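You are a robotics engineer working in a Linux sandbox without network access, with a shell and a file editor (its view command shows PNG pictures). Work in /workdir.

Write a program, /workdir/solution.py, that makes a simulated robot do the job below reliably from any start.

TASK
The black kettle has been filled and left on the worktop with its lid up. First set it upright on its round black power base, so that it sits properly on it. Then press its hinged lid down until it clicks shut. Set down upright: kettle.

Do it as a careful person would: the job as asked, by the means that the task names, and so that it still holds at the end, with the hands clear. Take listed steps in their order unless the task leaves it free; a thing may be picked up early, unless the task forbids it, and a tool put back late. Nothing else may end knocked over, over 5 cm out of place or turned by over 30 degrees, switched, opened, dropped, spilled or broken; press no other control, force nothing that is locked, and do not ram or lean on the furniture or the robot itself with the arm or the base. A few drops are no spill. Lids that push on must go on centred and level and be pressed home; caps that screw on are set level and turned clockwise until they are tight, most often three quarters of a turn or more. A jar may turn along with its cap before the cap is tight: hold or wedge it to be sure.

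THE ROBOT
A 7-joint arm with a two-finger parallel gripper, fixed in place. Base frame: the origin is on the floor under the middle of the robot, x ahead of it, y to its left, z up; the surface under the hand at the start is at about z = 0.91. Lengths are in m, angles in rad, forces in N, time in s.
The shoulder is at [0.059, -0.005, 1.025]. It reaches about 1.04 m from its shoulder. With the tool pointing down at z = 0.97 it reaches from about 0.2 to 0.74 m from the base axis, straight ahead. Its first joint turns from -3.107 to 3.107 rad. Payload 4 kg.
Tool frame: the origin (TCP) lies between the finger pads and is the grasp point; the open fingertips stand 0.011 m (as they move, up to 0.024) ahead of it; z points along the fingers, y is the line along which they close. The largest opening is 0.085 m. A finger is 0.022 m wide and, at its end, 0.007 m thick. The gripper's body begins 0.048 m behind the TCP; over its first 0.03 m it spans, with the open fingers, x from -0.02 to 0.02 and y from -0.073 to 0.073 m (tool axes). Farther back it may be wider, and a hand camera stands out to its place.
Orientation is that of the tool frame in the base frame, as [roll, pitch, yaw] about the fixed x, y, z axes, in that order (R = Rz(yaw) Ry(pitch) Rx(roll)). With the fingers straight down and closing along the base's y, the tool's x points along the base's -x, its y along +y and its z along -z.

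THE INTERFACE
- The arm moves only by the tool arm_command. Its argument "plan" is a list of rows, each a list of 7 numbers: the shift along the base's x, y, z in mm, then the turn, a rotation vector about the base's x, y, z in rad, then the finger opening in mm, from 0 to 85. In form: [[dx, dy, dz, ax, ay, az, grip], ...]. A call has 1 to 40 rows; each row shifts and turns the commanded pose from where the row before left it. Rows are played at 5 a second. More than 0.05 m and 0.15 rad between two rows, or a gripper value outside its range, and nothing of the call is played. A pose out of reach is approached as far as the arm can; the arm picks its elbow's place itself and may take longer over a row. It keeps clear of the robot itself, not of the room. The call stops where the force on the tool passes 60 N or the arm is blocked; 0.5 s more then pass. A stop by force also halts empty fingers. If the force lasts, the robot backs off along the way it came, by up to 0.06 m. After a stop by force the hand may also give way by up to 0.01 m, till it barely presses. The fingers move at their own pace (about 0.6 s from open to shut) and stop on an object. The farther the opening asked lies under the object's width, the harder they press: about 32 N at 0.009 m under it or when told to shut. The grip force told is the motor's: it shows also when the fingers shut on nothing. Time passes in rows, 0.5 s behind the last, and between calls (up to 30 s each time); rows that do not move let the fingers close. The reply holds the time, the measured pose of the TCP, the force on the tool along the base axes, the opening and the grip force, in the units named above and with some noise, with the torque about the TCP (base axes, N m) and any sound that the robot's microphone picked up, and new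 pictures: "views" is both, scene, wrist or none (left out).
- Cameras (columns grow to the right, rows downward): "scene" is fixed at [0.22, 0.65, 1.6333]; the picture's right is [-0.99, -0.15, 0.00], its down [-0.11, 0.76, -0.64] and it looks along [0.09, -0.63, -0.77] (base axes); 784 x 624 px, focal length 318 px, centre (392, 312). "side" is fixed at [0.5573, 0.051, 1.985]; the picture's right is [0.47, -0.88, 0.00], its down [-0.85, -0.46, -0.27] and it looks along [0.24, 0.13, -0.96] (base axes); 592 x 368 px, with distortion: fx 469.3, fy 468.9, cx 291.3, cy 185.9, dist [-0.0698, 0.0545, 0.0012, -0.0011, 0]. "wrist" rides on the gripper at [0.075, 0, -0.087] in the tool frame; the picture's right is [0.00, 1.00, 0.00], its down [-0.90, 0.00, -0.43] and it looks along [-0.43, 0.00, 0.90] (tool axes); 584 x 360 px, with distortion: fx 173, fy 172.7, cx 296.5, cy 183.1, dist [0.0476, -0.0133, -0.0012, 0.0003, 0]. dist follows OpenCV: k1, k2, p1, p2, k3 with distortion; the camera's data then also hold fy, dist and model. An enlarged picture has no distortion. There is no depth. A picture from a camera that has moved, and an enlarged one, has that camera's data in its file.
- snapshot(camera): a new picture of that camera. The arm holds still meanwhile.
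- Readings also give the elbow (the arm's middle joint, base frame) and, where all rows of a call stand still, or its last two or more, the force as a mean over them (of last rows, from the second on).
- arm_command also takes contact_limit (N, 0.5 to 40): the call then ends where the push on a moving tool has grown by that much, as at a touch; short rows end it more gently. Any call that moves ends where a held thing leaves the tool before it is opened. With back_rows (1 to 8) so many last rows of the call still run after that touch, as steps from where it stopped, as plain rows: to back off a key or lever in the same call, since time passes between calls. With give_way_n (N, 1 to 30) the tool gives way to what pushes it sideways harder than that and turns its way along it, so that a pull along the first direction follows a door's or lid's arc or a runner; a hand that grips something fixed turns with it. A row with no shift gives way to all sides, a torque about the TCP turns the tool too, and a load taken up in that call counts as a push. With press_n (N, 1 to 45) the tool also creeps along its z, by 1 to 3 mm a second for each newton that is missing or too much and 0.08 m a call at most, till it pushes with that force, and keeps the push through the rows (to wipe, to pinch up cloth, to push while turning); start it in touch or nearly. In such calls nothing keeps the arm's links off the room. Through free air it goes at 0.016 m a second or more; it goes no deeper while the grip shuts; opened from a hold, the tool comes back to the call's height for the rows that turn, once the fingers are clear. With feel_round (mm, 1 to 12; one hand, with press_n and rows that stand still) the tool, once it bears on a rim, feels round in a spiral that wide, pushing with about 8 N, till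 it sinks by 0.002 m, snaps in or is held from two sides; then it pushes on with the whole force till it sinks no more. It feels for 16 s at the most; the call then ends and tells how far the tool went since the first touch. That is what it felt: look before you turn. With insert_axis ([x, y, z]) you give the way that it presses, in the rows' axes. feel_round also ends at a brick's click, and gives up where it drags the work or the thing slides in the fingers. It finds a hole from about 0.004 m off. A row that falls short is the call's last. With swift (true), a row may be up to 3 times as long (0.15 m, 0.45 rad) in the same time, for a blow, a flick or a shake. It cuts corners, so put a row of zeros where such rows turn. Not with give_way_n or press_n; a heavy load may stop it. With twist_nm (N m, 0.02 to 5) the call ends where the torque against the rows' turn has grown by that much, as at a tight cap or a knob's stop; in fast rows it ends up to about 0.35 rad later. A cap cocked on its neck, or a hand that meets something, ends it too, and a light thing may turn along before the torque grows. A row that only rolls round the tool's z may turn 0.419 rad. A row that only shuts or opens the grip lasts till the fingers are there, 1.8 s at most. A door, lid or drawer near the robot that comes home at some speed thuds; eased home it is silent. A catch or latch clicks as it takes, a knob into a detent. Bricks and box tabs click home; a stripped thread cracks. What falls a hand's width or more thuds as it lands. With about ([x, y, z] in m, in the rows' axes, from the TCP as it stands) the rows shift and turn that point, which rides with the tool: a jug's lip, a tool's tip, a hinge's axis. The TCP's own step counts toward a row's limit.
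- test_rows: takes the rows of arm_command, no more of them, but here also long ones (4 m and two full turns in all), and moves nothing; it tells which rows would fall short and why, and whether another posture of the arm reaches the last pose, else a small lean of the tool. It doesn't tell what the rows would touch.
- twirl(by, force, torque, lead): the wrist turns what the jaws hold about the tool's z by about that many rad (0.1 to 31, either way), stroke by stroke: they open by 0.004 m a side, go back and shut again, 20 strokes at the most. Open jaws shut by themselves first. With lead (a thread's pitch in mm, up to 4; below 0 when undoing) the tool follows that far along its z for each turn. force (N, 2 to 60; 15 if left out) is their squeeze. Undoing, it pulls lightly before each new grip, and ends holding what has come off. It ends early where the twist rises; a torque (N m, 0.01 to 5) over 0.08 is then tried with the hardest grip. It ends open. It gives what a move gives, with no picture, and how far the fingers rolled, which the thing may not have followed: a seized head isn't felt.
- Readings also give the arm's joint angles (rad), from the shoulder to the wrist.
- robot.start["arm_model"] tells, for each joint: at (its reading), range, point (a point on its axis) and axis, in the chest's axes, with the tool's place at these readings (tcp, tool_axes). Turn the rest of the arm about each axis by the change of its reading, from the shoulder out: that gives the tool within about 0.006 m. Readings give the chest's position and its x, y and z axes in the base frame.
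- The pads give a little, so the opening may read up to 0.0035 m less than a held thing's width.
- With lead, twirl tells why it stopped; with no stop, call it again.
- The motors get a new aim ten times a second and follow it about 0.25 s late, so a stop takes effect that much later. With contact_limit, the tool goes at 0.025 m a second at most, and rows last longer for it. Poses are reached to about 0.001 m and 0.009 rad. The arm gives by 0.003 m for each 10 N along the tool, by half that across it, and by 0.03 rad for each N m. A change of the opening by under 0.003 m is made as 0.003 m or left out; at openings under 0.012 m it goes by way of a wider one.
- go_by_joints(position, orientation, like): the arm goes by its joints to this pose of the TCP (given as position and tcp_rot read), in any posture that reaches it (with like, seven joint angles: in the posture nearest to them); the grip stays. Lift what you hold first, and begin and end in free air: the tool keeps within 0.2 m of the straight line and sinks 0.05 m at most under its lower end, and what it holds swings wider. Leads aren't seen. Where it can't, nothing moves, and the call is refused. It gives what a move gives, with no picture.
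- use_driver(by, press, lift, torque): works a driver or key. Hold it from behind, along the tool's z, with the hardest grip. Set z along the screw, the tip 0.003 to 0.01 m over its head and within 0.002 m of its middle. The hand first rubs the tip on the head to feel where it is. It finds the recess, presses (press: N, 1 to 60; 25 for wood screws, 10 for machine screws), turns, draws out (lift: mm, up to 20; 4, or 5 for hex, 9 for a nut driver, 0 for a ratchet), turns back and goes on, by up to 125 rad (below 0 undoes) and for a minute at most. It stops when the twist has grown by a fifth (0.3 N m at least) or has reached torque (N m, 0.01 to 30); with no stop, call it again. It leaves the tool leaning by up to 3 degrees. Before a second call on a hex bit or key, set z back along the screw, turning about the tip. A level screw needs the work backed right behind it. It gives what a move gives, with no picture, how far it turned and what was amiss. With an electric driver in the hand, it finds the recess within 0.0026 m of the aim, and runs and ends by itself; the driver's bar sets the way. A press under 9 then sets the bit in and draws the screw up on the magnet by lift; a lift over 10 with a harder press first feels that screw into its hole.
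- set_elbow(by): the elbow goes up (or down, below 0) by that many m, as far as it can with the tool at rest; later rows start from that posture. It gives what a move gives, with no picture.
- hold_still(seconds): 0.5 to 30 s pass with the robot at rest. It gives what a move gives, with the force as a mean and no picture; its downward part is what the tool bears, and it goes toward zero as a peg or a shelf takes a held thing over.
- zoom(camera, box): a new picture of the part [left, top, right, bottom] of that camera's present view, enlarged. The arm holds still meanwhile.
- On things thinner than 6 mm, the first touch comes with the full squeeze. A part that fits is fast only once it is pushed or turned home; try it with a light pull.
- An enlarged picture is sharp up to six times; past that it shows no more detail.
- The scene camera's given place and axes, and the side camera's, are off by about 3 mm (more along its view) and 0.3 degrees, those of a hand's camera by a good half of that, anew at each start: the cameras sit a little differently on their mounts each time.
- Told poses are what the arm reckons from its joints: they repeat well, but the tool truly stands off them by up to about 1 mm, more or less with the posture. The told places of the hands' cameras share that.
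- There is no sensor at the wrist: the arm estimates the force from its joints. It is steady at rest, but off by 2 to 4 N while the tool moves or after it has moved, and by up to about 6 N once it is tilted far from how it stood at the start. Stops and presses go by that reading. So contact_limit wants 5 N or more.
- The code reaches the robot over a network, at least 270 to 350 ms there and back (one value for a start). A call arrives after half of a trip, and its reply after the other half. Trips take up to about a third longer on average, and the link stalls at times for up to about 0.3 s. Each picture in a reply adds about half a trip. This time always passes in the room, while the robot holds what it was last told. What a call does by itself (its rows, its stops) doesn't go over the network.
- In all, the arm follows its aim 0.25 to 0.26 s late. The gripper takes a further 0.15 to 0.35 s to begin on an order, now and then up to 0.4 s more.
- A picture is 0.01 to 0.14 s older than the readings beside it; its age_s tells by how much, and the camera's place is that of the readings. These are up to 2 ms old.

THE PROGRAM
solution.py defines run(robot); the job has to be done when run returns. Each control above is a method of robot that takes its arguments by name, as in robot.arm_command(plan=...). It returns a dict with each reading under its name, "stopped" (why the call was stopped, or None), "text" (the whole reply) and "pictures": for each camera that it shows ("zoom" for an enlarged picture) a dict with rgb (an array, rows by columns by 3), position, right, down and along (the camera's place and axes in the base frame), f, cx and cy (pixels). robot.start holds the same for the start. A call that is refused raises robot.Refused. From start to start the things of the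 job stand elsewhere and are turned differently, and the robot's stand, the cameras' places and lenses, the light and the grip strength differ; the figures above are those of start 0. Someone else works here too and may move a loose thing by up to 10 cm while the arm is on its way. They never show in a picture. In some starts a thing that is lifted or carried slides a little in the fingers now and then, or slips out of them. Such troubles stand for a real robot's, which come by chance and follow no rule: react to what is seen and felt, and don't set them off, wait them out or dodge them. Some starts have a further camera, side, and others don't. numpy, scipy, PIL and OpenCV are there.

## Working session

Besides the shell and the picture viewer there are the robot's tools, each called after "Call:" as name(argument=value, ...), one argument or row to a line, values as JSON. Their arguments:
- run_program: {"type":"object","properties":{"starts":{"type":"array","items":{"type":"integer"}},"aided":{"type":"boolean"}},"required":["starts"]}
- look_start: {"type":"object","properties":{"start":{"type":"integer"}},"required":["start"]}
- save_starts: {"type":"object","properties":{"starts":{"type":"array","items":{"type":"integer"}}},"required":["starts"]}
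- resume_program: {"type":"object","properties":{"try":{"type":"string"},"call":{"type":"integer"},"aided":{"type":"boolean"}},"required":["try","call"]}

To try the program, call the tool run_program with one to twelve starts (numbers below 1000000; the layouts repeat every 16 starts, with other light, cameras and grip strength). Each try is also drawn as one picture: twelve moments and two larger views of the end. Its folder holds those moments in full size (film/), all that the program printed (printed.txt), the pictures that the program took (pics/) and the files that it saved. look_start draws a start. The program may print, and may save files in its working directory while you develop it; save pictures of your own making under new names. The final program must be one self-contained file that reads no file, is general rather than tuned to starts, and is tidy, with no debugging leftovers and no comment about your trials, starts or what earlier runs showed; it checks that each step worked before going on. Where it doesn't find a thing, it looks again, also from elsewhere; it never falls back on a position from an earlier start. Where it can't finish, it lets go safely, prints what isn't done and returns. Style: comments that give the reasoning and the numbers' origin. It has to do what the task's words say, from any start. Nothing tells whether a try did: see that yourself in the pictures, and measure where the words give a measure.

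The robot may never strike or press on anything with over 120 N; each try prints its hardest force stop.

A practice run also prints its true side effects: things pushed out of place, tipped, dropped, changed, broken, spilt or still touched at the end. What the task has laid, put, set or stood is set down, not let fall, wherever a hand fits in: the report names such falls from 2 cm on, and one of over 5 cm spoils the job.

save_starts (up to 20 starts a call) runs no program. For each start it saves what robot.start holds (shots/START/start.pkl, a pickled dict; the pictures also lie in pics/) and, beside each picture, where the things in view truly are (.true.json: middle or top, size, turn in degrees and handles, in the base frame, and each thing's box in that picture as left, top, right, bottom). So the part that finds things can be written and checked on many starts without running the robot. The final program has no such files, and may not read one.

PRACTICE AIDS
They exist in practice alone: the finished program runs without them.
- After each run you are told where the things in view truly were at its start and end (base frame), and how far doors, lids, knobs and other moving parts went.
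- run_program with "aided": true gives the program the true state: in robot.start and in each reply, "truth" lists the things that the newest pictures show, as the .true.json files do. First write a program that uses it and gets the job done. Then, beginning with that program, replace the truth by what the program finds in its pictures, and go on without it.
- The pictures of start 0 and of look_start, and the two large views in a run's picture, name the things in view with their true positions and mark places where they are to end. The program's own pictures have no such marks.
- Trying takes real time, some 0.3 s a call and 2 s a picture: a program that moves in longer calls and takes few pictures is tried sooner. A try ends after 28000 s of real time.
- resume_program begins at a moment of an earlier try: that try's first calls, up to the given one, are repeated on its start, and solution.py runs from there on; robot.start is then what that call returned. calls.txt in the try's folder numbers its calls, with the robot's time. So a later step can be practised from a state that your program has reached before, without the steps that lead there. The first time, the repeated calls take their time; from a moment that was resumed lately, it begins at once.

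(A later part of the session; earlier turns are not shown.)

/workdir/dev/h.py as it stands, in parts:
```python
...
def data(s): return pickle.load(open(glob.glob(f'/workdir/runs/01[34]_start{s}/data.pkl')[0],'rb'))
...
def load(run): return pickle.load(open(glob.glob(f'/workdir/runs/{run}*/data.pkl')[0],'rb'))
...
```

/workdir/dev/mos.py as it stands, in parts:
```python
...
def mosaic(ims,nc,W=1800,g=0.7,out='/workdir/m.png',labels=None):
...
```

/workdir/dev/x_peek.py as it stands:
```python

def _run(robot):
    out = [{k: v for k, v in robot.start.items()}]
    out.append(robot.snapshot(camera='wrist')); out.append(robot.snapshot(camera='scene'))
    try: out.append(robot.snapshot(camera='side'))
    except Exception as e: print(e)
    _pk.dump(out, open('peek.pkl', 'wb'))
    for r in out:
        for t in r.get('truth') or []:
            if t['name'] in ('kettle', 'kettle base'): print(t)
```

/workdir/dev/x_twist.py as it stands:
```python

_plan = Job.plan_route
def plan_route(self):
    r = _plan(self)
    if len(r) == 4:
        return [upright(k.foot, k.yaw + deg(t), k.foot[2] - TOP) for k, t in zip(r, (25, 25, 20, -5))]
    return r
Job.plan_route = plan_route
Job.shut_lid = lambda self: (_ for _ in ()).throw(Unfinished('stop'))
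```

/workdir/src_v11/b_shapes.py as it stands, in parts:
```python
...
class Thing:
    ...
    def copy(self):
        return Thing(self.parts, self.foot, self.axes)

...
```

```bash
cd /workdir; cat dev/mos.py; cat dev/x_cord.py | head -60; tail -12 runs/069_start333/calls.txt | cut -c1-160; ls runs/069_start333/pics/*.png | tail -8; cat src/d_find.py | sed -n 60,132p
```

```text
import sys,cv2,numpy as np
def mosaic(ims,nc,W=1800,g=0.7,out='/workdir/m.png',labels=None):
    w=W//nc; L=[]
    for i,im in enumerate(ims):
        im=(255*(im/255.)**g).astype(np.uint8); sc=w/im.shape[1]
        if im.shape[0]*sc>w: sc=w/im.shape[0]
        im=cv2.resize(im,None,fx=sc,fy=sc,interpolation=cv2.INTER_AREA if sc<1 else cv2.INTER_CUBIC)
        if labels: cv2.putText(im,str(labels[i]),(4,18),0,0.6,(0,255,255),2)
        L.append(im)
    while len(L)%nc: L.append(L[0][:1]*0)
    rows=[]
    for i in range(0,len(L),nc):
        H=max(x.shape[0] for x in L[i:i+nc]); rows.append(np.hstack([np.pad(x[:,:w],((0,H-x.shape[0]),(0,max(0,w-x.shape[1])),(0,0))) for x in L[i:i+nc]]))
    cv2.imwrite(out,np.vstack(rows))
if __name__=='__main__':
    nc=int(sys.argv[1]); fs=sys.argv[2:]
    mosaic([cv2.imread(f) for f in fs],nc,labels=[f.split('/')[-3][4:]+' '+f.split('/')[-1][:-4] if f.count('/')>1 else f for f in fs])

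def clear_cord(self):
    arm, base = self.arm, self.base
    outward = bearing(base.foot)
    side = np.sign(wrap(bearing(self.cord[0] - base.foot) - outward))
    axes = aim(outward, deg(40))
    def tip(angle, radius, height=RIM + 0.012):
        return base.foot + radius * level(outward + side * deg(angle)) + height * UP - 0.024 * axes[:, 2], axes
    first = tip(-70, 0.07)
    self.rise(); above = self.overhead(*first)
    arm.swing(*above) or arm.move(above)
    arm.move((first[0] - 0.06 * axes[:, 2] + 0.05 * UP, axes), grip=0)
    arm.move(first, speed=0.05)
    for part in ([tip(-35, 0.06), tip(0, 0.055)], [tip(35, 0.07), tip(55, 0.095)], [tip(70, 0.13)], [tip(80, 0.14, 0.013)]):
        arm.move(*part, speed=0.04)
        arm.views(base.foot + 0.05 * UP, 0.2)[0]
        self.log('sweep', side, arm.force)
    arm.move((arm.tcp - 0.08 * axes[:, 2] + 0.03 * UP, axes), speed=0.05)
    self.rise()

def _run(robot):
    job = Job(robot)
    job.draw_in(); job.look()
    clear_cord(job)
    job.find_base(); job.log('cord', job.cord is not None)
131 243.7 s arm_command
132 245.9 s arm_command
133 248.7 s go_by_joints
134 251.6 s go_by_joints
135 251.9 s zoom
136 252.4 s zoom
137 257.5 s go_by_joints
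138 260.7 s go_by_joints
139 261.1 s snapshot
140 261.5 s snapshot
141 262.2 s zoom
142 262.7 s zoom
runs/069_start333/pics/146_zoom.png
runs/069_start333/pics/147_zoom.png
runs/069_start333/pics/162_zoom.png
runs/069_start333/pics/163_zoom.png
runs/069_start333/pics/167_wrist.png
runs/069_start333/pics/168_scene.png
runs/069_start333/pics/169_zoom.png
runs/069_start333/pics/170_zoom.png

def refit(kettle, views, base):
    """Fits a kettle that is at rest, with the freedom that its place leaves it."""
    if kettle.foot[2] < TOP + 0.001:
        return fit([kettle], [STANDING], views)
    skews = fit([kettle], [RAISED], views, [base], NARROW)
    return skews if kettle.support > FOUND else fit([kettle], [RAISED], views, [base])  # it may lean far


def search_kettle(views, grid, lid, base, last=None):
    """The best fit of the kettle on the grid: first its round body, then the way the handle points, then all of it."""
    profile = [(a, 0.079 - 0.1 * z, z) for a in (-90, 90) for z in np.linspace(0.02, 0.18, 7)]  # the tapering sides
    profile += [(a, FOOT, 0) for a in range(-60, 61, 20)] + [(a, 0.06, 0.196) for a in range(120, 241, 30)]
    shifts, yaws = box(*[np.linspace(-0.02, 0.02, 9)] * 2, [0]), deg(np.arange(0, 360, 10))
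    if base is not None:
        grid = grid + RIM * UP * (apart(grid, base.foot) < 0.13)[..., None]  # about there the base lifts it
    guesses = [best_match(views, [kettle_at(place, yaw, lid, base) for yaw in yaws], shifts, 0.006)
               for place in likely_places(views, profile, grid, 3)]
    if last is not None:
        guesses.append(kettle_at(last.foot, last.yaw, lid, base))
    for guess in guesses:
        refit(guess, views, base)
    return max(guesses, key=lambda guess: guess.support)


Cord = namedtuple('Cord', 'point across loose')


def cord_on_seat(view, base, kettle):
    """The base's cord, if it lies on the seat: a point on its nearer half, the direction across it, and whether it
    is loose. A loose cord shows all the way over the seat; one that breaks off is caught in the base."""
    grid = plane(base.foot + SEAT * UP, 0.07, 0.001)
    edges = ndimage.gaussian_gradient_magnitude(view.sample(view.project(grid), view.shades[..., 1]), 1.2)
    # Within 6 cm of its middle a bare seat is evenly shaded, and grain seldom makes a slope of 6 % per mm.
    seat = (apart(grid, base.foot) < 0.06) & np.isfinite(edges) & ~view.hides(kettle, grid)
    points = grid[seat & (edges > 0.06)]
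    if len(points) < 150:  # in mm2: 2.5 cm of a 6 mm cord
        return None
    along = np.linalg.eigh(np.cov(points.T))[1][:, -1]
    across = np.cross(UP, along)
    line = grid[seat & (abs((grid - points.mean(0)) @ across) < 0.002)]
    unseen = np.setdiff1d(np.round(1000 * line @ along), np.round(1000 * points @ along))  # whole mm along that line
    nearer = points[apart(points, 0) <= np.median(apart(points, 0))]
    return Cord(nearer.mean(0), across, len(unseen) < 20)  # a bend or a dull stretch hides less than that


class Worktop:
    """A map, in cells of 1 cm, of where bare worktop shows round the base. Each view has a vote on each cell."""

    def __init__(self, views, base, kettle):
        grid = plane(base.foot, 0.6)
        away = apart(grid, base.foot)
        votes = np.zeros(away.shape)
        for view in views:
            pixels = view.project(grid)
            red, green, blue = (view.sample(pixels, view.shades[..., k]) for k in range(3))
            seen = np.isfinite(red) & (view.depth(grid) > 0.05) & ~view.hides(kettle, grid)
            colour = np.stack([red, red - green, green - blue], -1)
            usual = colour[seen & (away > 0.1) & (away < 0.25)]
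            if len(usual) > 200:
                for k in (0, 1):  # the lighter and redder quarter of what surrounds the base is surely worktop
                    usual = usual[usual[:, k] >= np.median(usual[:, k])]
                off = colour - np.median(usual, 0)
                # Toaster, hob and pans are darker than a shadow on it (0.58 as bright); the tiles are yellower.
                votes += seen * np.where((off[..., 0] > -0.55) & (off[..., 2] - off[..., 1] < 0.13), 1, -1)
        free = ndimage.median_filter((votes > 0) | (away < 0.1) | (apart(grid, kettle.foot) < 0.14), 5)
        self.room = 0.01 * (ndimage.distance_transform_edt(free) - ndimage.distance_transform_edt(~free))
        self.corner = grid[0, 0]

    def clearance(self, points):
        """The distance of each point from what isn't worktop; below 0 where it is over such a thing."""
        cells = (points - self.corner)[..., :2] / 0.01
        return ndimage.map_coordinates(self.room, np.moveaxis(cells, -1, 0), order=1, mode='nearest')
```

```bash
cd /workdir; python3 - <<'EOF'
import sys; sys.path.insert(0,'dev')
from mos import *
fs=['runs/069_start333/pics/013_zoom.png','runs/069_start333/pics/014_zoom.png','runs/069_start333/pics/146_zoom.png','runs/069_start333/pics/147_zoom.png','runs/069_start336/pics/013_zoom.png','runs/069_start336/pics/014_zoom.png']
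mosaic([cv2.imread(f) for f in fs],3,W=1650,g=0.55,labels=[f[14:17]+' '+f[-12:-4] for f in fs])
EOF
```

```text
(no output)
```

View /workdir/m.png

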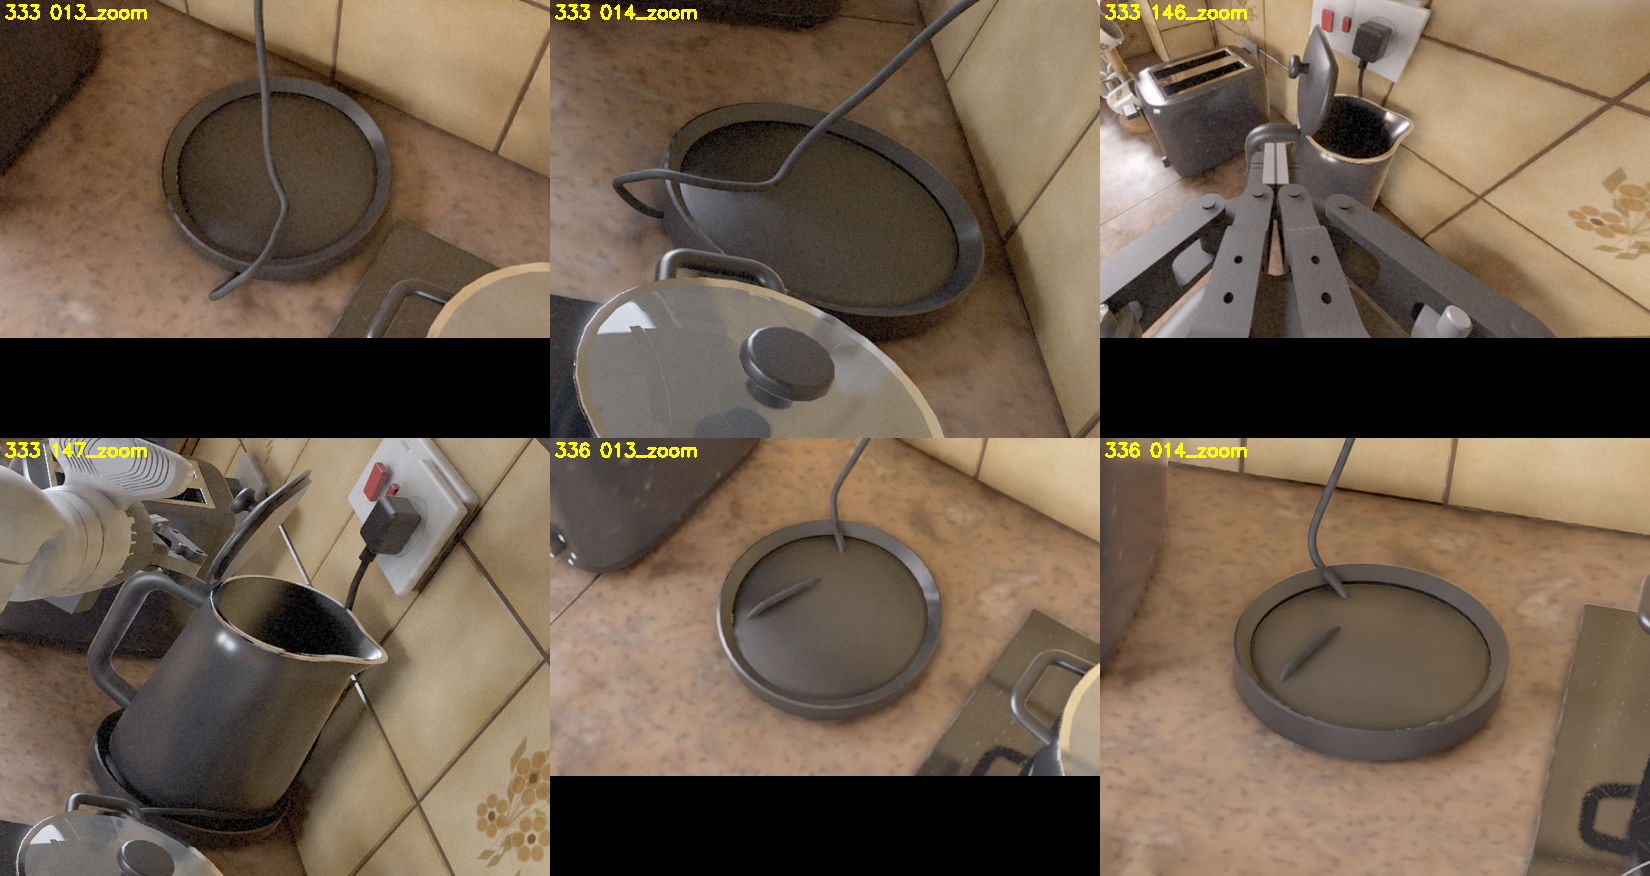

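```bash
cd /workdir; python3 - <<'EOF'
import pickle,glob,numpy as np
for f in sorted(glob.glob('runs/06[4-7]*/data.pkl')):
    D=pickle.load(open(f,'rb'))
    ks={k for d in D for k in d['truth'] if 'cord' in k or 'plug' in k}
    c=[(d['time'],d['truth']['kettle cord']) for d in D if 'kettle cord' in d['truth']]
    print(f[5:18],ks,len(c))
    if c:
        for t,x in (c[0],c[-1]): print('   ',round(t),{k:v for k,v in x.items() if k not in('box',)})
EOF
cat dev/hook.py | head -70
```

```text
064_start125/ {'kettle plug', 'toaster plug', 'kettle cord'} 64
    24 {'name': 'kettle cord', 'centre': [0.868, -0.204, 1.018], 'corners': [[0.973, -0.246, 1.163], [0.973, -0.246, 1.17], [0.787, -0.148, 0.936], [0.782, -0.177, 0.973]], 'top_z': 1.17}
    255 {'name': 'kettle cord', 'centre': [0.873, -0.272, 1.022], 'corners': [[0.931, -0.3, 1.071], [0.973, -0.247, 1.169], [0.785, -0.219, 0.937], [0.793, -0.26, 0.971]], 'top_z': 1.169}
064_start13/d {'kettle plug', 'toaster plug', 'kettle cord'} 66
    23 {'name': 'kettle cord', 'centre': [0.868, -0.204, 1.018], 'corners': [[0.973, -0.246, 1.163], [0.973, -0.246, 1.17], [0.787, -0.148, 0.936], [0.782, -0.177, 0.973]], 'top_z': 1.17}
    252 {'name': 'kettle cord', 'centre': [0.862, -0.252, 1.023], 'corners': [[0.915, -0.282, 1.071], [0.973, -0.247, 1.17], [0.78, -0.19, 0.936], [0.781, -0.23, 0.972]], 'top_z': 1.17}
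064_start221/ {'kettle plug', 'toaster plug', 'toaster cord', 'kettle cord'} 62
    24 {'name': 'kettle cord', 'centre': [0.868, -0.204, 1.018], 'corners': [[0.973, -0.246, 1.163], [0.973, -0.246, 1.17], [0.787, -0.148, 0.936], [0.782, -0.177, 0.973]], 'top_z': 1.17}
    262 {'name': 'kettle cord', 'centre': [0.862, -0.247, 1.025], 'corners': [[0.917, -0.28, 1.079], [0.973, -0.246, 1.17], [0.785, -0.179, 0.937], [0.784, -0.218, 0.975]], 'top_z': 1.17}
064_start317/ {'kettle plug', 'toaster plug', 'toaster cord', 'kettle cord'} 78
    24 {'name': 'kettle cord', 'centre': [0.868, -0.204, 1.018], 'corners': [[0.973, -0.246, 1.163], [0.973, -0.246, 1.17], [0.787, -0.148, 0.936], [0.782, -0.177, 0.973]], 'top_z': 1.17}
    333 {'name': 'kettle cord', 'centre': [0.862, -0.245, 1.023], 'corners': [[0.914, -0.282, 1.08], [0.973, -0.247, 1.169], [0.79, -0.171, 0.93], [0.785, -0.217, 0.967]], 'top_z': 1.169}
065_start306/ {'kettle plug', 'toaster plug', 'kettle cord'} 66
    23 {'name': 'kettle cord', 'centre': [0.819, -0.138, 1.03], 'corners': [[0.938, -0.211, 1.163], [0.938, -0.211, 1.17], [0.716, -0.065, 0.936], [0.716, -0.065, 0.929]], 'top_z': 1.17}
    218 {'name': 'kettle cord', 'centre': [0.804, -0.171, 1.034], 'corners': [[0.937, -0.211, 1.163], [0.938, -0.211, 1.17], [0.71, -0.095, 0.929], [0.71, -0.096, 0.936]], 'top_z': 1.17}
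065_start308/ {'kettle plug', 'toaster plug', 'kettle cord'} 32
    74 {'name': 'kettle cord', 'centre': [0.974, -0.139, 1.013], 'corners': [[0.973, -0.246, 1.163], [0.933, -0.044, 0.92], [0.909, -0.053, 0.915], [0.973, -0.246, 1.163]], 'top_z': 1.17}
    209 {'name': 'kettle cord', 'centre': [0.974, -0.139, 1.013], 'corners': [[0.973, -0.246, 1.163], [0.933, -0.044, 0.92], [0.909, -0.053, 0.915], [0.973, -0.246, 1.163]], 'top_z': 1.17}
065_start310/ {'kettle plug', 'toaster plug', 'kettle cord'} 58
    23 {'name': 'kettle cord', 'centre': [0.921, -0.127, 1.033], 'corners': [[0.974, -0.244, 1.141], [0.874, -0.042, 0.973], [0.849, -0.05, 0.933], [0.973, -0.246, 1.163]], 'top_z': 1.17}
    279 {'name': 'kettle cord', 'centre': [0.936, -0.128, 1.028], 'corners': [[0.977, -0.238, 1.128], [0.893, -0.044, 0.965], [0.854, -0.053, 0.929], [0.973, -0.246, 1.163]], 'top_z': 1.17}
065_start311/ {'kettle plug', 'toaster plug', 'toaster cord', 'kettle cord'} 70
    22 {'name': 'kettle cord', 'centre': [0.881, -0.233, 1.001], 'corners': [[0.833, -0.28, 0.94], [0.938, -0.211, 1.163], [0.849, -0.196, 0.917], [0.81, -0.248, 0.926]], 'top_z': 1.17}
    342 {'name': 'kettle cord', 'centre': [0.881, -0.233, 1.001], 'corners': [[0.833, -0.28, 0.94], [0.938, -0.211, 1.163], [0.849, -0.195, 0.917], [0.81, -0.248, 0.925]], 'top_z': 1.17}
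065_start318/ {'kettle plug', 'toaster plug', 'kettle cord'} 58
    23 {'name': 'kettle cord', 'centre': [0.827, -0.192, 1.03], 'corners': [[0.938, -0.282, 1.163], [0.938, -0.281, 1.17], [0.734, -0.103, 0.923], [0.731, -0.104, 0.937]], 'top_z': 1.17}
    214 {'name': 'kettle cord', 'centre': [0.817, -0.204, 1.031], 'corners': [[0.937, -0.282, 1.163], [0.938, -0.281, 1.17], [0.733, -0.106, 0.923], [0.73, -0.11, 0.937]], 'top_z': 1.17}
065_start320/ {'kettle plug', 'kettle cord'} 30
    76 {'name': 'kettle cord', 'centre': [0.928, -0.173, 1.001], 'corners': [[0.973, -0.246, 1.163], [0.841, -0.06, 0.918], [0.841, -0.06, 0.918], [0.973, -0.246, 1.163]], 'top_z': 1.17}
    194 {'name': 'kettle cord', 'centre': [0.928, -0.173, 1.003], 'corners': [[0.973, -0.247, 1.163], [0.841, -0.061, 0.918], [0.841, -0.061, 0.918], [0.973, -0.247, 1.155]], 'top_z': 1.17}
066_start125/ {'kettle plug', 'toaster plug', 'kettle cord'} 88
    23 {'name': 'kettle cord', 'centre': [0.868, -0.204, 1.018], 'corners': [[0.973, -0.246, 1.163], [0.973, -0.246, 1.17], [0.787, -0.148, 0.936], [0.782, -0.177, 0.973]], 'top_z': 1.17}
    455 {'name': 'kettle cord', 'centre': [0.872, -0.269, 1.02], 'corners': [[0.932, -0.293, 1.075], [0.973, -0.246, 1.17], [0.786, -0.216, 0.934], [0.791, -0.258, 0.967]], 'top_z': 1.17}
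066_start308/ {'kettle plug', 'toaster plug', 'kettle cord'} 28
    221 {'name': 'kettle cord', 'centre': [0.974, -0.139, 1.013], 'corners': [[0.973, -0.246, 1.163], [0.933, -0.044, 0.92], [0.909, -0.053, 0.915], [0.973, -0.246, 1.163]], 'top_z': 1.17}
    355 {'name': 'kettle cord', 'centre': [0.974, -0.139, 1.013], 'corners': [[0.973, -0.246, 1.163], [0.933, -0.044, 0.92], [0.909, -0.053, 0.915], [0.973, -0.246, 1.163]], 'top_z': 1.17}
066_start311/ {'kettle plug', 'toaster plug', 'toaster cord', 'kettle cord'} 54
    23 {'name': 'kettle cord', 'centre': [0.881, -0.233, 1.001], 'corners': [[0.833, -0.28, 0.94], [0.938, -0.211, 1.163], [0.849, -0.196, 0.917], [0.81, -0.248, 0.926]], 'top_z': 1.17}
    283 {'name': 'kettle cord', 'centre': [0.881, -0.233, 1.001], 'corners': [[0.833, -0.28, 0.94], [0.938, -0.211, 1.163], [0.849, -0.196, 0.917], [0.81, -0.248, 0.926]], 'top_z': 1.17}
066_start317/ {'kettle plug', 'toaster plug', 'toaster cord', 'kettle cord'} 78
    24 {'name': 'kettle cord', 'centre': [0.868, -0.204, 1.018], 'corners': [[0.973, -0.246, 1.163], [0.973, -0.246, 1.17], [0.787, -0.148, 0.936], [0.782, -0.177, 0.973]], 'top_z': 1.17}
    366 {'name': 'kettle cord', 'centre': [0.869, -0.276, 1.024], 'corners': [[0.927, -0.301, 1.072], [0.973, -0.247, 1.169], [0.778, -0.228, 0.944], [0.792, -0.268, 0.977]], 'top_z': 1.169}
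067_start125/ {'kettle plug', 'toaster plug', 'kettle cord'} 86
    23 {'name': 'kettle cord', 'centre': [0.868, -0.204, 1.018], 'corners': [[0.973, -0.246, 1.163], [0.973, -0.246, 1.17], [0.787, -0.148, 0.936], [0.782, -0.177, 0.973]], 'top_z': 1.17}
    304 {'name': 'kettle cord', 'centre': [0.881, -0.277, 1.015], 'corners': [[0.928, -0.3, 1.046], [0.973, -0.246, 1.17], [0.788, -0.232, 0.929], [0.803, -0.28, 0.96]], 'top_z': 1.17}
067_start308/ {'kettle plug', 'toaster plug', 'kettle cord'} 30
    74 {'name': 'kettle cord', 'centre': [0.974, -0.139, 1.013], 'corners': [[0.973, -0.246, 1.163], [0.933, -0.044, 0.92], [0.909, -0.053, 0.915], [0.973, -0.246, 1.163]], 'top_z': 1.17}
    189 {'name': 'kettle cord', 'centre': [0.974, -0.139, 1.013], 'corners': [[0.973, -0.246, 1.163], [0.933, -0.044, 0.92], [0.909, -0.053, 0.915], [0.973, -0.246, 1.163]], 'top_z': 1.17}
067_start311/ {'kettle plug', 'toaster plug', 'toaster cord', 'kettle cord'} 52
    22 {'name': 'kettle cord', 'centre': [0.881, -0.233, 1.001], 'corners': [[0.833, -0.28, 0.94], [0.938, -0.211, 1.163], [0.849, -0.196, 0.917], [0.81, -0.248, 0.926]], 'top_z': 1.17}
    246 {'name': 'kettle cord', 'centre': [0.881, -0.233, 1.001], 'corners': [[0.833, -0.28, 0.94], [0.938, -0.211, 1.163], [0.849, -0.196, 0.917], [0.81, -0.248, 0.926]], 'top_z': 1.17}
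067_start317/ {'kettle plug', 'toaster plug', 'toaster cord', 'kettle cord'} 106
    23 {'name': 'kettle cord', 'centre': [0.868, -0.204, 1.018], 'corners': [[0.973, -0.246, 1.163], [0.973, -0.246, 1.17], [0.787, -0.148, 0.936], [0.782, -0.177, 0.973]], 'top_z': 1.17}
    490 {'name': 'kettle cord', 'centre': [0.866, -0.261, 1.023], 'corners': [[0.92, -0.291, 1.07], [0.973, -0.247, 1.169], [0.781, -0.204, 0.943], [0.786, -0.24, 0.975]], 'top_z': 1.169}


# ---- development only ----
import pickle as _pk
np.set_printoptions(precision=1, suppress=True, linewidth=200)
_T = {}
_LOG = []
def _p(*a): _LOG.append(' '.join(str(x) for x in a))
_call, _view = Arm.call, Arm.view
_SAVED = []
def _fk(m, q, chest):
    R = np.eye(3); t = np.zeros(3); P = []
    for i in range(7):
        p = np.array(m['point'][i]) + chest; P.append(R @ p + t)
        r = turn(unit(np.array(m['axis'][i])) * (q[i] - m['at'][i])); t = t + R @ (p - r @ p); R = R @ r
    return R @ (np.array(m['tcp']) + chest) + t, R @ np.array(m['tool_axes']).T, P
def _c(self, control, **kw):
    q0 = np.array(self.reading['joint angles']); p0 = self.tcp; e0 = self.reading['elbow'][2]
    try: r = _call(self, control, **kw)
    except self.robot.Refused as e:
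        _p('   REFUSED', control, e, np.round(kw.get('position', 0), 2).tolist(), np.round(kw.get('like', 0), 2).tolist()); raise
    if control == 'set_elbow': _p('   elbow', round(kw['by'], 3), q0, np.array(r['joint angles']), 'dz', round(r['elbow'][2] - e0, 3), 'tcp', (self.tcp - p0) * 1000, r['time'])
    if control == 'go_by_joints':
        q1 = np.array(r['joint angles']); pts = []
        for s in np.linspace(0, 1, 15):
            p, R, P = _fk(self.robot.start['arm_model'], q0 + s * (q1 - q0), np.array(self.robot.start['chest position']))
            pts += [np.vstack(hand_parts(0.085)) @ R.T + p]
        pts = np.vstack(pts); far = apart(pts, 0) > 0.42
        _p('   swing', q0, q1, 'far top %.2f low %.2f' % (pts[far, 2].max(), pts[:, 2].min()))
    for t in r.get('truth') or []: _T.setdefault(t['name'], {}).update(t)
    if r.get('stopped'): _p('   STOP', r['stopped'][:90])
    for l in r['text'].splitlines():
        if l.startswith('heard'): _p('   ', l, r.get('time'))
    if control in ('zoom', 'snapshot'):
        _SAVED.append(dict(cam=kw['camera'], pic=r['pictures'].get('zoom') or r['pictures'][kw['camera']], p=self.tcp, R=self.axes, gap=self.reading['finger_gap'], elbow=self.reading['elbow'], time=self.reading['time'], truth=_pk.loads(_pk.dumps(_T))))
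    return r
Arm.call = _c
def _true_kettle():
    k = _T['kettle']; l = _T['kettle lid']; c = np.array(k['centre'])
    R = Rotation.align_vectors([np.array(k['handles'][0]) - c, np.array(l['pivot']) - c, np.array(l['axis']) * 0.1], [[0.094, 0, 0.015], [0.030, 0, 0.101], [0, 0.1, 0]])[0].as_matrix()
    return c - R @ [0.0315, 0, 0.098], R
def _lean(R):
    y = bearing(R[:, 0]); return np.degrees([R[:, 2] @ level(y), R[:, 2] @ level(y + np.pi / 2)])
def _log(self, tag, *a, seen=None, nudged=None):
    arm = self.arm; k, b = self.kettle, self.base; r = arm.reading
    if tag == '~base':
        b.support, b.seen = a; return
    if seen: k.support = seen.support
    s = '%5.1f %-9s %s' % (r['time'], tag, ' '.join(str(np.round(np.array(x) * 1.0, 2).tolist()) for x in a))
    if not a:
        s += 'K %s y%.0f ln%s s%.2f B s%.2f k-b%s' % ((k.foot * 1000).round().astype(int), np.degrees(k.yaw), _lean(k.axes), k.support, b.support, ((k.foot - b.foot) * 1000).round().astype(int))
        if 'kettle' in _T and 'kettle base' in _T:
            c, R = _true_kettle(); B = np.r_[(_T['kettle base'].get('top') or _T['kettle base']['centre'])[:2], TOP]
            s += ' | eK%s ey%.1f eB%s T k-b%s ln%s by%.0f lid%.0f' % (((k.foot - c) * 1000).round().astype(int), np.degrees(wrap(k.yaw - bearing(R[:, 0]))), ((b.foot - B)[:2] * 1000).round().astype(int), ((c - B) * 1000).round().astype(int), _lean(R), _T['kettle base']['yaw'], _T['kettle lid']['now'])
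        s += ' n%d' % getattr(b, 'seen', 0) * (tag == 'hold') + ' | F%s g%.1f/%.0f' % (np.round(r['force']).astype(int), r['finger_gap'] * 1000, r['grip_force'])
        if tag in ('ready', 'hold', 'swivelled', 'pushed'): s += ' q%s' % np.array(r['joint angles'])
    if _SAVED: _SAVED[-1].setdefault('tag', tag); _SAVED[-1].setdefault('skew', arm.scene_skew)
    _p(s)
Job.log = _log
_run = run
def run(robot):
    try: _run(robot)
    finally:
        _pk.dump(_SAVED, open('data.pkl', 'wb')); open('log.txt', 'w').write('\n'.join(_LOG) + '\n')
```

```bash
cd /workdir; cat > solution.py <<'EOF'
def run(robot):
    for cam in ('scene', 'wrist', 'side'):
        try: r = robot.snapshot(camera=cam)
        except Exception as e: print(e); continue
        for t in r.get('truth') or []:
            if t['name'] in ('kettle cord', 'kettle base', 'kettle'): print(cam, {k: v for k, v in t.items() if k != 'box'})
    r = robot.zoom(camera='scene', box=[520, 240, 680, 400])
    for t in r.get('truth') or []:
        if t['name'] in ('kettle cord', 'kettle base', 'kettle'): print('zoom', {k: v for k, v in t.items() if k != 'box'})
EOF
tail -3 runs/069_start333/calls.txt
```

```text
140 261.5 s snapshot
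141 262.2 s zoom
142 262.7 s zoom
```

Call:
resume_program(
  try="069_start333",
  call=142,
  aided=true,
)

```text
start 333: the program ran to its end; ended at 265 s after 4 calls; force stops 0; side effects: kettle base cord was pushed out of place; picture: runs/070_start333/film.png
truly, at the start (base frame, m): kettle middle [0.68, 0.1, 1.008], turned 157.0 degrees; kettle base top [0.887, -0.221, 0.927], turned 52.0 degrees; kettle lid middle [0.659, 0.108, 1.166], turned to 81.9 degrees (shut 0.0, open 82.0); hob power key middle [0.367, -0.063, 0.916], slid to -0.0 (shut 0.0, open 0.002); hob minus key middle [0.339, -0.091, 0.916], slid to -0.0 (shut 0.0, open 0.002); hob plus key middle [0.31, -0.12, 0.916], slid to -0.0 (shut 0.0, open 0.002); hob one zone key middle [0.268, -0.162, 0.916], slid to -0.0 (shut 0.0, open 0.002); pan lid middle [0.438, -0.269, 1.021], turned -135.0 degrees; hob two zone key middle [0.24, -0.19, 0.916], slid to -0.0 (shut 0.0, open 0.002); hob three zone key middle [0.211, -0.218, 0.916], slid to -0.0 (shut 0.0, open 0.002); saucepan middle [0.422, -0.322, 0.967], turned -107.0 degrees; hob four zone key middle [0.183, -0.247, 0.916], slid to -0.0 (shut 0.0, open 0.002); kettle switch middle [0.695, 0.198, 0.932], turned to -0.0 degrees (shut 0.0, open 14.0); pan lid middle [0.643, -0.325, 1.031], turned -135.0 degrees
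truly, at the end (base frame, m): kettle middle [0.904, -0.199, 1.024], turned 102.0 degrees; kettle lid middle [0.909, -0.227, 1.125], turned to -0.0 degrees (shut 0.0, open 82.0); pan lid middle [0.643, -0.325, 1.031], turned -135.0 degrees; pan lid middle [0.438, -0.269, 1.021], turned -135.0 degrees
truly, parts that move: kettle lid turns from 0 (shut) to 82 (open) degrees: 81.9 at the start, -0 to 82 on the way, -0 at the end; hob power key slides from 0 (shut) to 2 (open) mm: -0 at the start, -0 to -0 on the way, -0 at the end; hob minus key slides from 0 (shut) to 2 (open) mm: -0 at the start, -0 to -0 on the way, -0 at the end; hob plus key slides from 0 (shut) to 2 (open) mm: -0 at the start, -0 to -0 on the way, -0 at the end; hob one zone key slides from 0 (shut) to 2 (open) mm: -0 at the start, -0 to -0 on the way, -0 at the end; hob two zone key slides from 0 (shut) to 2 (open) mm: -0 at the start, -0 to -0 on the way, -0 at the end; hob three zone key slides from 0 (shut) to 2 (open) mm: -0 at the start, -0 to -0 on the way, -0 at the end; hob four zone key slides from 0 (shut) to 2 (open) mm: -0 at the start, -0 to -0 on the way, -0 at the end
scene {'name': 'kettle', 'centre': [0.904, -0.199, 1.024], 'size': [0.219, 0.156, 0.196], 'yaw': 102.0, 'tilt': 0, 'foot_top_z': [0.926, 1.122], 'handles': [[0.885, -0.108, 1.039]]}
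wrist {'name': 'kettle', 'centre': [0.904, -0.199, 1.024], 'size': [0.219, 0.156, 0.196], 'yaw': 102.0, 'tilt': 0, 'foot_top_z': [0.926, 1.122], 'handles': [[0.885, -0.108, 1.039]]}
side {'name': 'kettle', 'centre': [0.904, -0.199, 1.024], 'size': [0.219, 0.156, 0.196], 'yaw': 102.0, 'tilt': 0, 'foot_top_z': [0.926, 1.122], 'handles': [[0.885, -0.108, 1.039]]}
zoom {'name': 'kettle', 'centre': [0.904, -0.199, 1.024], 'size': [0.219, 0.156, 0.196], 'yaw': 102.0, 'tilt': 0, 'foot_top_z': [0.926, 1.122], 'handles': [[0.885, -0.108, 1.039]]}
```

```bash
cd /workdir; cat > solution.py <<'EOF'
def run(robot):
    def show(tag, r):
        for t in r.get('truth') or []:
            if t['name'] in ('kettle cord', 'kettle base'): print(tag, {k: v for k, v in t.items() if k != 'box'})
    for box in ([540, 280, 640, 380], [560, 310, 620, 370], [500, 220, 700, 400]):
        show('zoom', robot.zoom(camera='scene', box=box))
    show('wrist', robot.snapshot(camera='wrist'))
    show('wz', robot.zoom(camera='wrist', box=[250, 100, 400, 250]))
EOF
sed -n 100,125p runs/069_start333/calls.txt | tr '\n' ';'; cat runs/069_start333/pics/147_zoom.json | head -c 700
```

```text
100 167.1 s arm_command;101 167.4 s snapshot;102 167.9 s zoom;103 171.6 s arm_command;104 175.2 s arm_command;105 177.2 s arm_command;106 180.0 s arm_command;107 183.0 s arm_command;108 186.0 s go_by_joints;109 189.3 s go_by_joints;110 189.6 s zoom;111 190.1 s zoom;112 195.4 s go_by_joints;113 198.6 s go_by_joints;114 198.9 s snapshot;115 199.4 s snapshot;116 200.1 s zoom;117 200.6 s zoom;118 205.6 s go_by_joints;119 211.2 s go_by_joints;120 218.9 s arm_command;121 219.3 s zoom;122 219.7 s zoom;123 221.9 s arm_command;124 227.0 s arm_command;125 229.4 s arm_command;{"position": [0.05, -0.5, 1.6333], "right": [0.8591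, -0.5119, 0.0], "down": [-0.3522, -0.5911, -0.7257], "along": [0.3714, 0.6234, -0.6881], "f": 1359.6, "cx": -575.7, "cy": 384.3, "age_s": 0.083}
```

Call:
resume_program(
  try="069_start333",
  call=120,
  aided=true,
)

```text
start 333: the program ran to its end; ended at 222 s after 5 calls; force stops 0; side effects: kettle base cord was pushed out of place; picture: runs/071_start333/film.png
truly, at the start (base frame, m): kettle middle [0.68, 0.1, 1.008], turned 157.0 degrees; kettle base top [0.887, -0.221, 0.927], turned 52.0 degrees; kettle lid middle [0.659, 0.108, 1.166], turned to 81.9 degrees (shut 0.0, open 82.0); hob power key middle [0.367, -0.063, 0.916], slid to -0.0 (shut 0.0, open 0.002); hob minus key middle [0.339, -0.091, 0.916], slid to -0.0 (shut 0.0, open 0.002); hob plus key middle [0.31, -0.12, 0.916], slid to -0.0 (shut 0.0, open 0.002); hob one zone key middle [0.268, -0.162, 0.916], slid to -0.0 (shut 0.0, open 0.002); pan lid middle [0.438, -0.269, 1.021], turned -135.0 degrees; hob two zone key middle [0.24, -0.19, 0.916], slid to -0.0 (shut 0.0, open 0.002); hob three zone key middle [0.211, -0.218, 0.916], slid to -0.0 (shut 0.0, open 0.002); saucepan middle [0.422, -0.322, 0.967], turned -107.0 degrees; hob four zone key middle [0.183, -0.247, 0.916], slid to -0.0 (shut 0.0, open 0.002); kettle switch middle [0.695, 0.198, 0.932], turned to -0.0 degrees (shut 0.0, open 14.0); pan lid middle [0.643, -0.325, 1.031], turned -135.0 degrees
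truly, at the end (base frame, m): kettle middle [0.907, -0.203, 1.024], turned 99.0 degrees; kettle lid middle [0.903, -0.182, 1.182], turned to 81.9 degrees (shut 0.0, open 82.0); kettle plug middle [0.981, -0.254, 1.2], turned -135.0 degrees; kettle socket switch middle [1.023, -0.222, 1.2], turned to 16.0 degrees (shut 0.0, open 16.0); pan lid middle [0.643, -0.325, 1.031], turned -135.0 degrees; kettle cord middle [0.909, -0.278, 1.006]; cooker isolator switch middle [1.047, -0.198, 1.195], turned to 16.0 degrees (shut 0.0, open 16.0); stew pan middle [0.643, -0.325, 0.964], turned -135.0 degrees; kettle base middle [0.907, -0.234, 0.921], turned 90.0 degrees; kettle switch middle [0.999, -0.164, 0.948], turned to 0.0 degrees (shut 0.0, open 14.0); toaster lever middle [1.016, 0.038, 1.037], slid to -0.0 (shut 0.0, open 0.076); toaster middle [1.037, 0.016, 1.005], turned -135.0 degrees; pan lid middle [0.438, -0.269, 1.021], turned -135.0 degrees; toaster browning dial middle [0.927, 0.084, 0.948], turned to 100.0 degrees (shut 0.0, open 250.0); saucepan middle [0.422, -0.322, 0.967], turned -107.0 degrees; toaster cancel button middle [0.972, 0.124, 0.948], slid to -0.0 (shut 0.0, open 0.002)
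truly, parts that move: kettle lid turns from 0 (shut) to 82 (open) degrees: 81.9 at the start, 81.7 to 82 on the way, 81.9 at the end; hob power key slides from 0 (shut) to 2 (open) mm: -0 at the start, -0 to -0 on the way, -0 at the end; hob minus key slides from 0 (shut) to 2 (open) mm: -0 at the start, -0 to -0 on the way, -0 at the end; hob plus key slides from 0 (shut) to 2 (open) mm: -0 at the start, -0 to -0 on the way, -0 at the end; hob one zone key slides from 0 (shut) to 2 (open) mm: -0 at the start, -0 to -0 on the way, -0 at the end; hob two zone key slides from 0 (shut) to 2 (open) mm: -0 at the start, -0 to -0 on the way, -0 at the end; hob three zone key slides from 0 (shut) to 2 (open) mm: -0 at the start, -0 to -0 on the way, -0 at the end; hob four zone key slides from 0 (shut) to 2 (open) mm: -0 at the start, -0 to -0 on the way, -0 at the end
zoom {'name': 'kettle base', 'top': [0.907, -0.234, 0.927], 'size': [0.02, 0.02], 'yaw': 90.0}
zoom {'name': 'kettle cord', 'centre': [0.909, -0.278, 1.006], 'corners': [[0.944, -0.302, 1.002], [0.973, -0.246, 1.169], [0.806, -0.239, 0.921], [0.812, -0.257, 0.941]], 'top_z': 1.169}
zoom {'name': 'kettle base', 'centre': [0.907, -0.234, 0.921], 'size': [0.179, 0.179, 0.023], 'yaw': 90.0, 'tilt': 0, 'foot_top_z': [0.91, 0.933]}
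zoom {'name': 'kettle base', 'top': [0.907, -0.234, 0.927], 'size': [0.02, 0.02], 'yaw': 90.0}
zoom {'name': 'kettle cord', 'centre': [0.909, -0.278, 1.006], 'corners': [[0.944, -0.302, 1.002], [0.973, -0.246, 1.169], [0.806, -0.239, 0.921], [0.812, -0.257, 0.941]], 'top_z': 1.169}
zoom {'name': 'kettle base', 'centre': [0.907, -0.234, 0.921], 'size': [0.179, 0.179, 0.023], 'yaw': 90.0, 'tilt': 0, 'foot_top_z': [0.91, 0.933]}
zoom {'name': 'kettle base', 'top': [0.907, -0.234, 0.927], 'size': [0.02, 0.02], 'yaw': 90.0}
zoom {'name': 'kettle cord', 'centre': [0.909, -0.278, 1.006], 'corners': [[0.944, -0.302, 1.002], [0.973, -0.246, 1.169], [0.806, -0.239, 0.921], [0.812, -0.257, 0.941]], 'top_z': 1.169}
zoom {'name': 'kettle base', 'centre': [0.907, -0.234, 0.921], 'size': [0.179, 0.179, 0.023], 'yaw': 90.0, 'tilt': 0, 'foot_top_z': [0.91, 0.933]}
wrist {'name': 'kettle base', 'top': [0.907, -0.234, 0.927], 'size': [0.02, 0.02], 'yaw': 90.0}
wrist {'name': 'kettle cord', 'centre': [0.909, -0.278, 1.006], 'corners': [[0.944, -0.302, 1.002], [0.973, -0.246, 1.169], [0.806, -0.239, 0.921], [0.812, -0.257, 0.941]], 'top_z': 1.169}
wrist {'name': 'kettle base', 'centre': [0.907, -0.234, 0.921], 'size': [0.179, 0.179, 0.023], 'yaw': 90.0, 'tilt': 0, 'foot_top_z': [0.91, 0.933]}
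wz {'name': 'kettle base', 'top': [0.907, -0.234, 0.927], 'size': [0.02, 0.02], 'yaw': 90.0}
wz {'name': 'kettle cord', 'centre': [0.909, -0.278, 1.006], 'corners': [[0.944, -0.302, 1.002], [0.973, -0.246, 1.169], [0.806, -0.239, 0.921], [0.812, -0.257, 0.941]], 'top_z': 1.169}
wz {'name': 'kettle base', 'centre': [0.907, -0.234, 0.921], 'size': [0.179, 0.179, 0.023], 'yaw': 90.0, 'tilt': 0, 'foot_top_z': [0.91, 0.933]}
```

```bash
cd /workdir; cp final_v4.py solution.py; grep -l "def clear_cord" runs/*/solution.py; ls -la dev/x_cord.py dev/x_pinch.py dev/x_twist.py dev/x_peek.py; cat dev/x_pinch.py | head -50
```

```text
runs/042_start0/solution.py
runs/042_start13/solution.py
runs/042_start2/solution.py
-rw-r--r-- 1 agent agent 1064 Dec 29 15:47 dev/x_cord.py
-rw-r--r-- 1 agent agent  410 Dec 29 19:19 dev/x_peek.py
-rw-r--r-- 1 agent agent  958 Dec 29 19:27 dev/x_pinch.py
-rw-r--r-- 1 agent agent  300 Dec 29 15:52 dev/x_twist.py

def _run(robot):
    job = Job(robot); arm = job.arm
    job.draw_in(); job.look()
    base = job.base; outward = bearing(base.foot)
    kink = base.foot + np.array([0.108, -0.026, 0.038])
    axes = aim(outward, deg(32))
    tcp = kink - 0.014 * axes[:, 2] + 0.004 * UP
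    job.rise(); above = job.overhead(tcp, axes)
    arm.swing(*above) or arm.move(above)
    arm.move((tcp - 0.06 * axes[:, 2] + 0.03 * UP, axes), grip=30)
    arm.move((tcp, axes), speed=0.05)
    def peek(tag):
        arm.views(base.foot + 0.03 * UP + 0.03 * level(outward), 0.16); job.log('peek', arm.gap * 1000, arm.reading['force'])
    peek(0)
    arm.set_grip(3); peek(1)
    for d in ((0, 0, 0.015), (0, 0, 0.015), (0, 0.02, 0), (-0.005, 0.02, 0), (-0.01, 0.02, 0), (-0.015, 0.02, -0.02)):
        arm.shift(np.array(d), speed=0.02, rest=3); peek(2)
    arm.set_grip(25)
    arm.move((arm.tcp - 0.08 * axes[:, 2] + 0.03 * UP, axes), speed=0.05)
    job.rise(); job.find_base()
```

```bash
cd /workdir; python3 - <<'EOF'
import sys,pickle; sys.path.insert(0,'dev')
from mos import *
ims=[];lab=[]
for r in ('042_start13','042_start2'):
    D=pickle.load(open(f'runs/{r}/data.pkl','rb'))
    S=[d for d in D if d['cam']=='scene' and d['time']>20]
    print(r,[(round(d['time']),d.get('tag')) for d in S])
    S=[d for d in S if d.get('tag')]
    for d in S[:6]:
        ims.append(d['pic']['rgb'][...,::-1].copy()); lab.append(r[4:]+' %.0f'%d['time'])
mosaic(ims,6,W=1800,g=0.55,labels=lab)
EOF
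grep -v swing runs/042_start13/log.txt | cut -c1-170 | tail -12
```

```text
042_start13 [(23, None), (23, 'base'), (37, 'sweep'), (41, 'sweep'), (44, 'sweep'), (47, 'sweep'), (59, None), (59, 'base')]
042_start2 [(24, None), (24, 'base'), (38, 'sweep'), (42, 'sweep'), (45, 'sweep'), (48, 'sweep'), (63, None), (63, 'base')]
 12.8 survey    K [711  88 910] y157 ln[-0. -0.] s0.35 B s0.56 k-b[-181  310    0] | F[-3  4 -1] g85.2/0
 17.9 find      0.58 0.55 0.47
 17.9 kettle    K [712  87 910] y157 ln[ 0. -0.] s0.58 B s0.56 k-b[-181  309    0] | F[-1  2  0] g85.2/0
 23.0 base      K [712  87 910] y157 ln[ 0. -0.] s0.58 B s0.73 k-b[-177  308    0] | F[-1  5 -2] g85.2/0
 36.6 sweep     -1.0 [-2.7, 6.3, 0.0]
 40.8 sweep     -1.0 [-1.2, 6.4, 0.8]
 44.0 sweep     -1.0 [0.0, 7.6, 1.3]
 47.0 sweep     -1.0 [3.6, 8.3, 6.3]
 58.9 base      K [712  87 910] y157 ln[ 0. -0.] s0.58 B s0.51 k-b[-154  354    0] | F[-2  2 -1] g0.0/26
 58.9 cord      0.0
```

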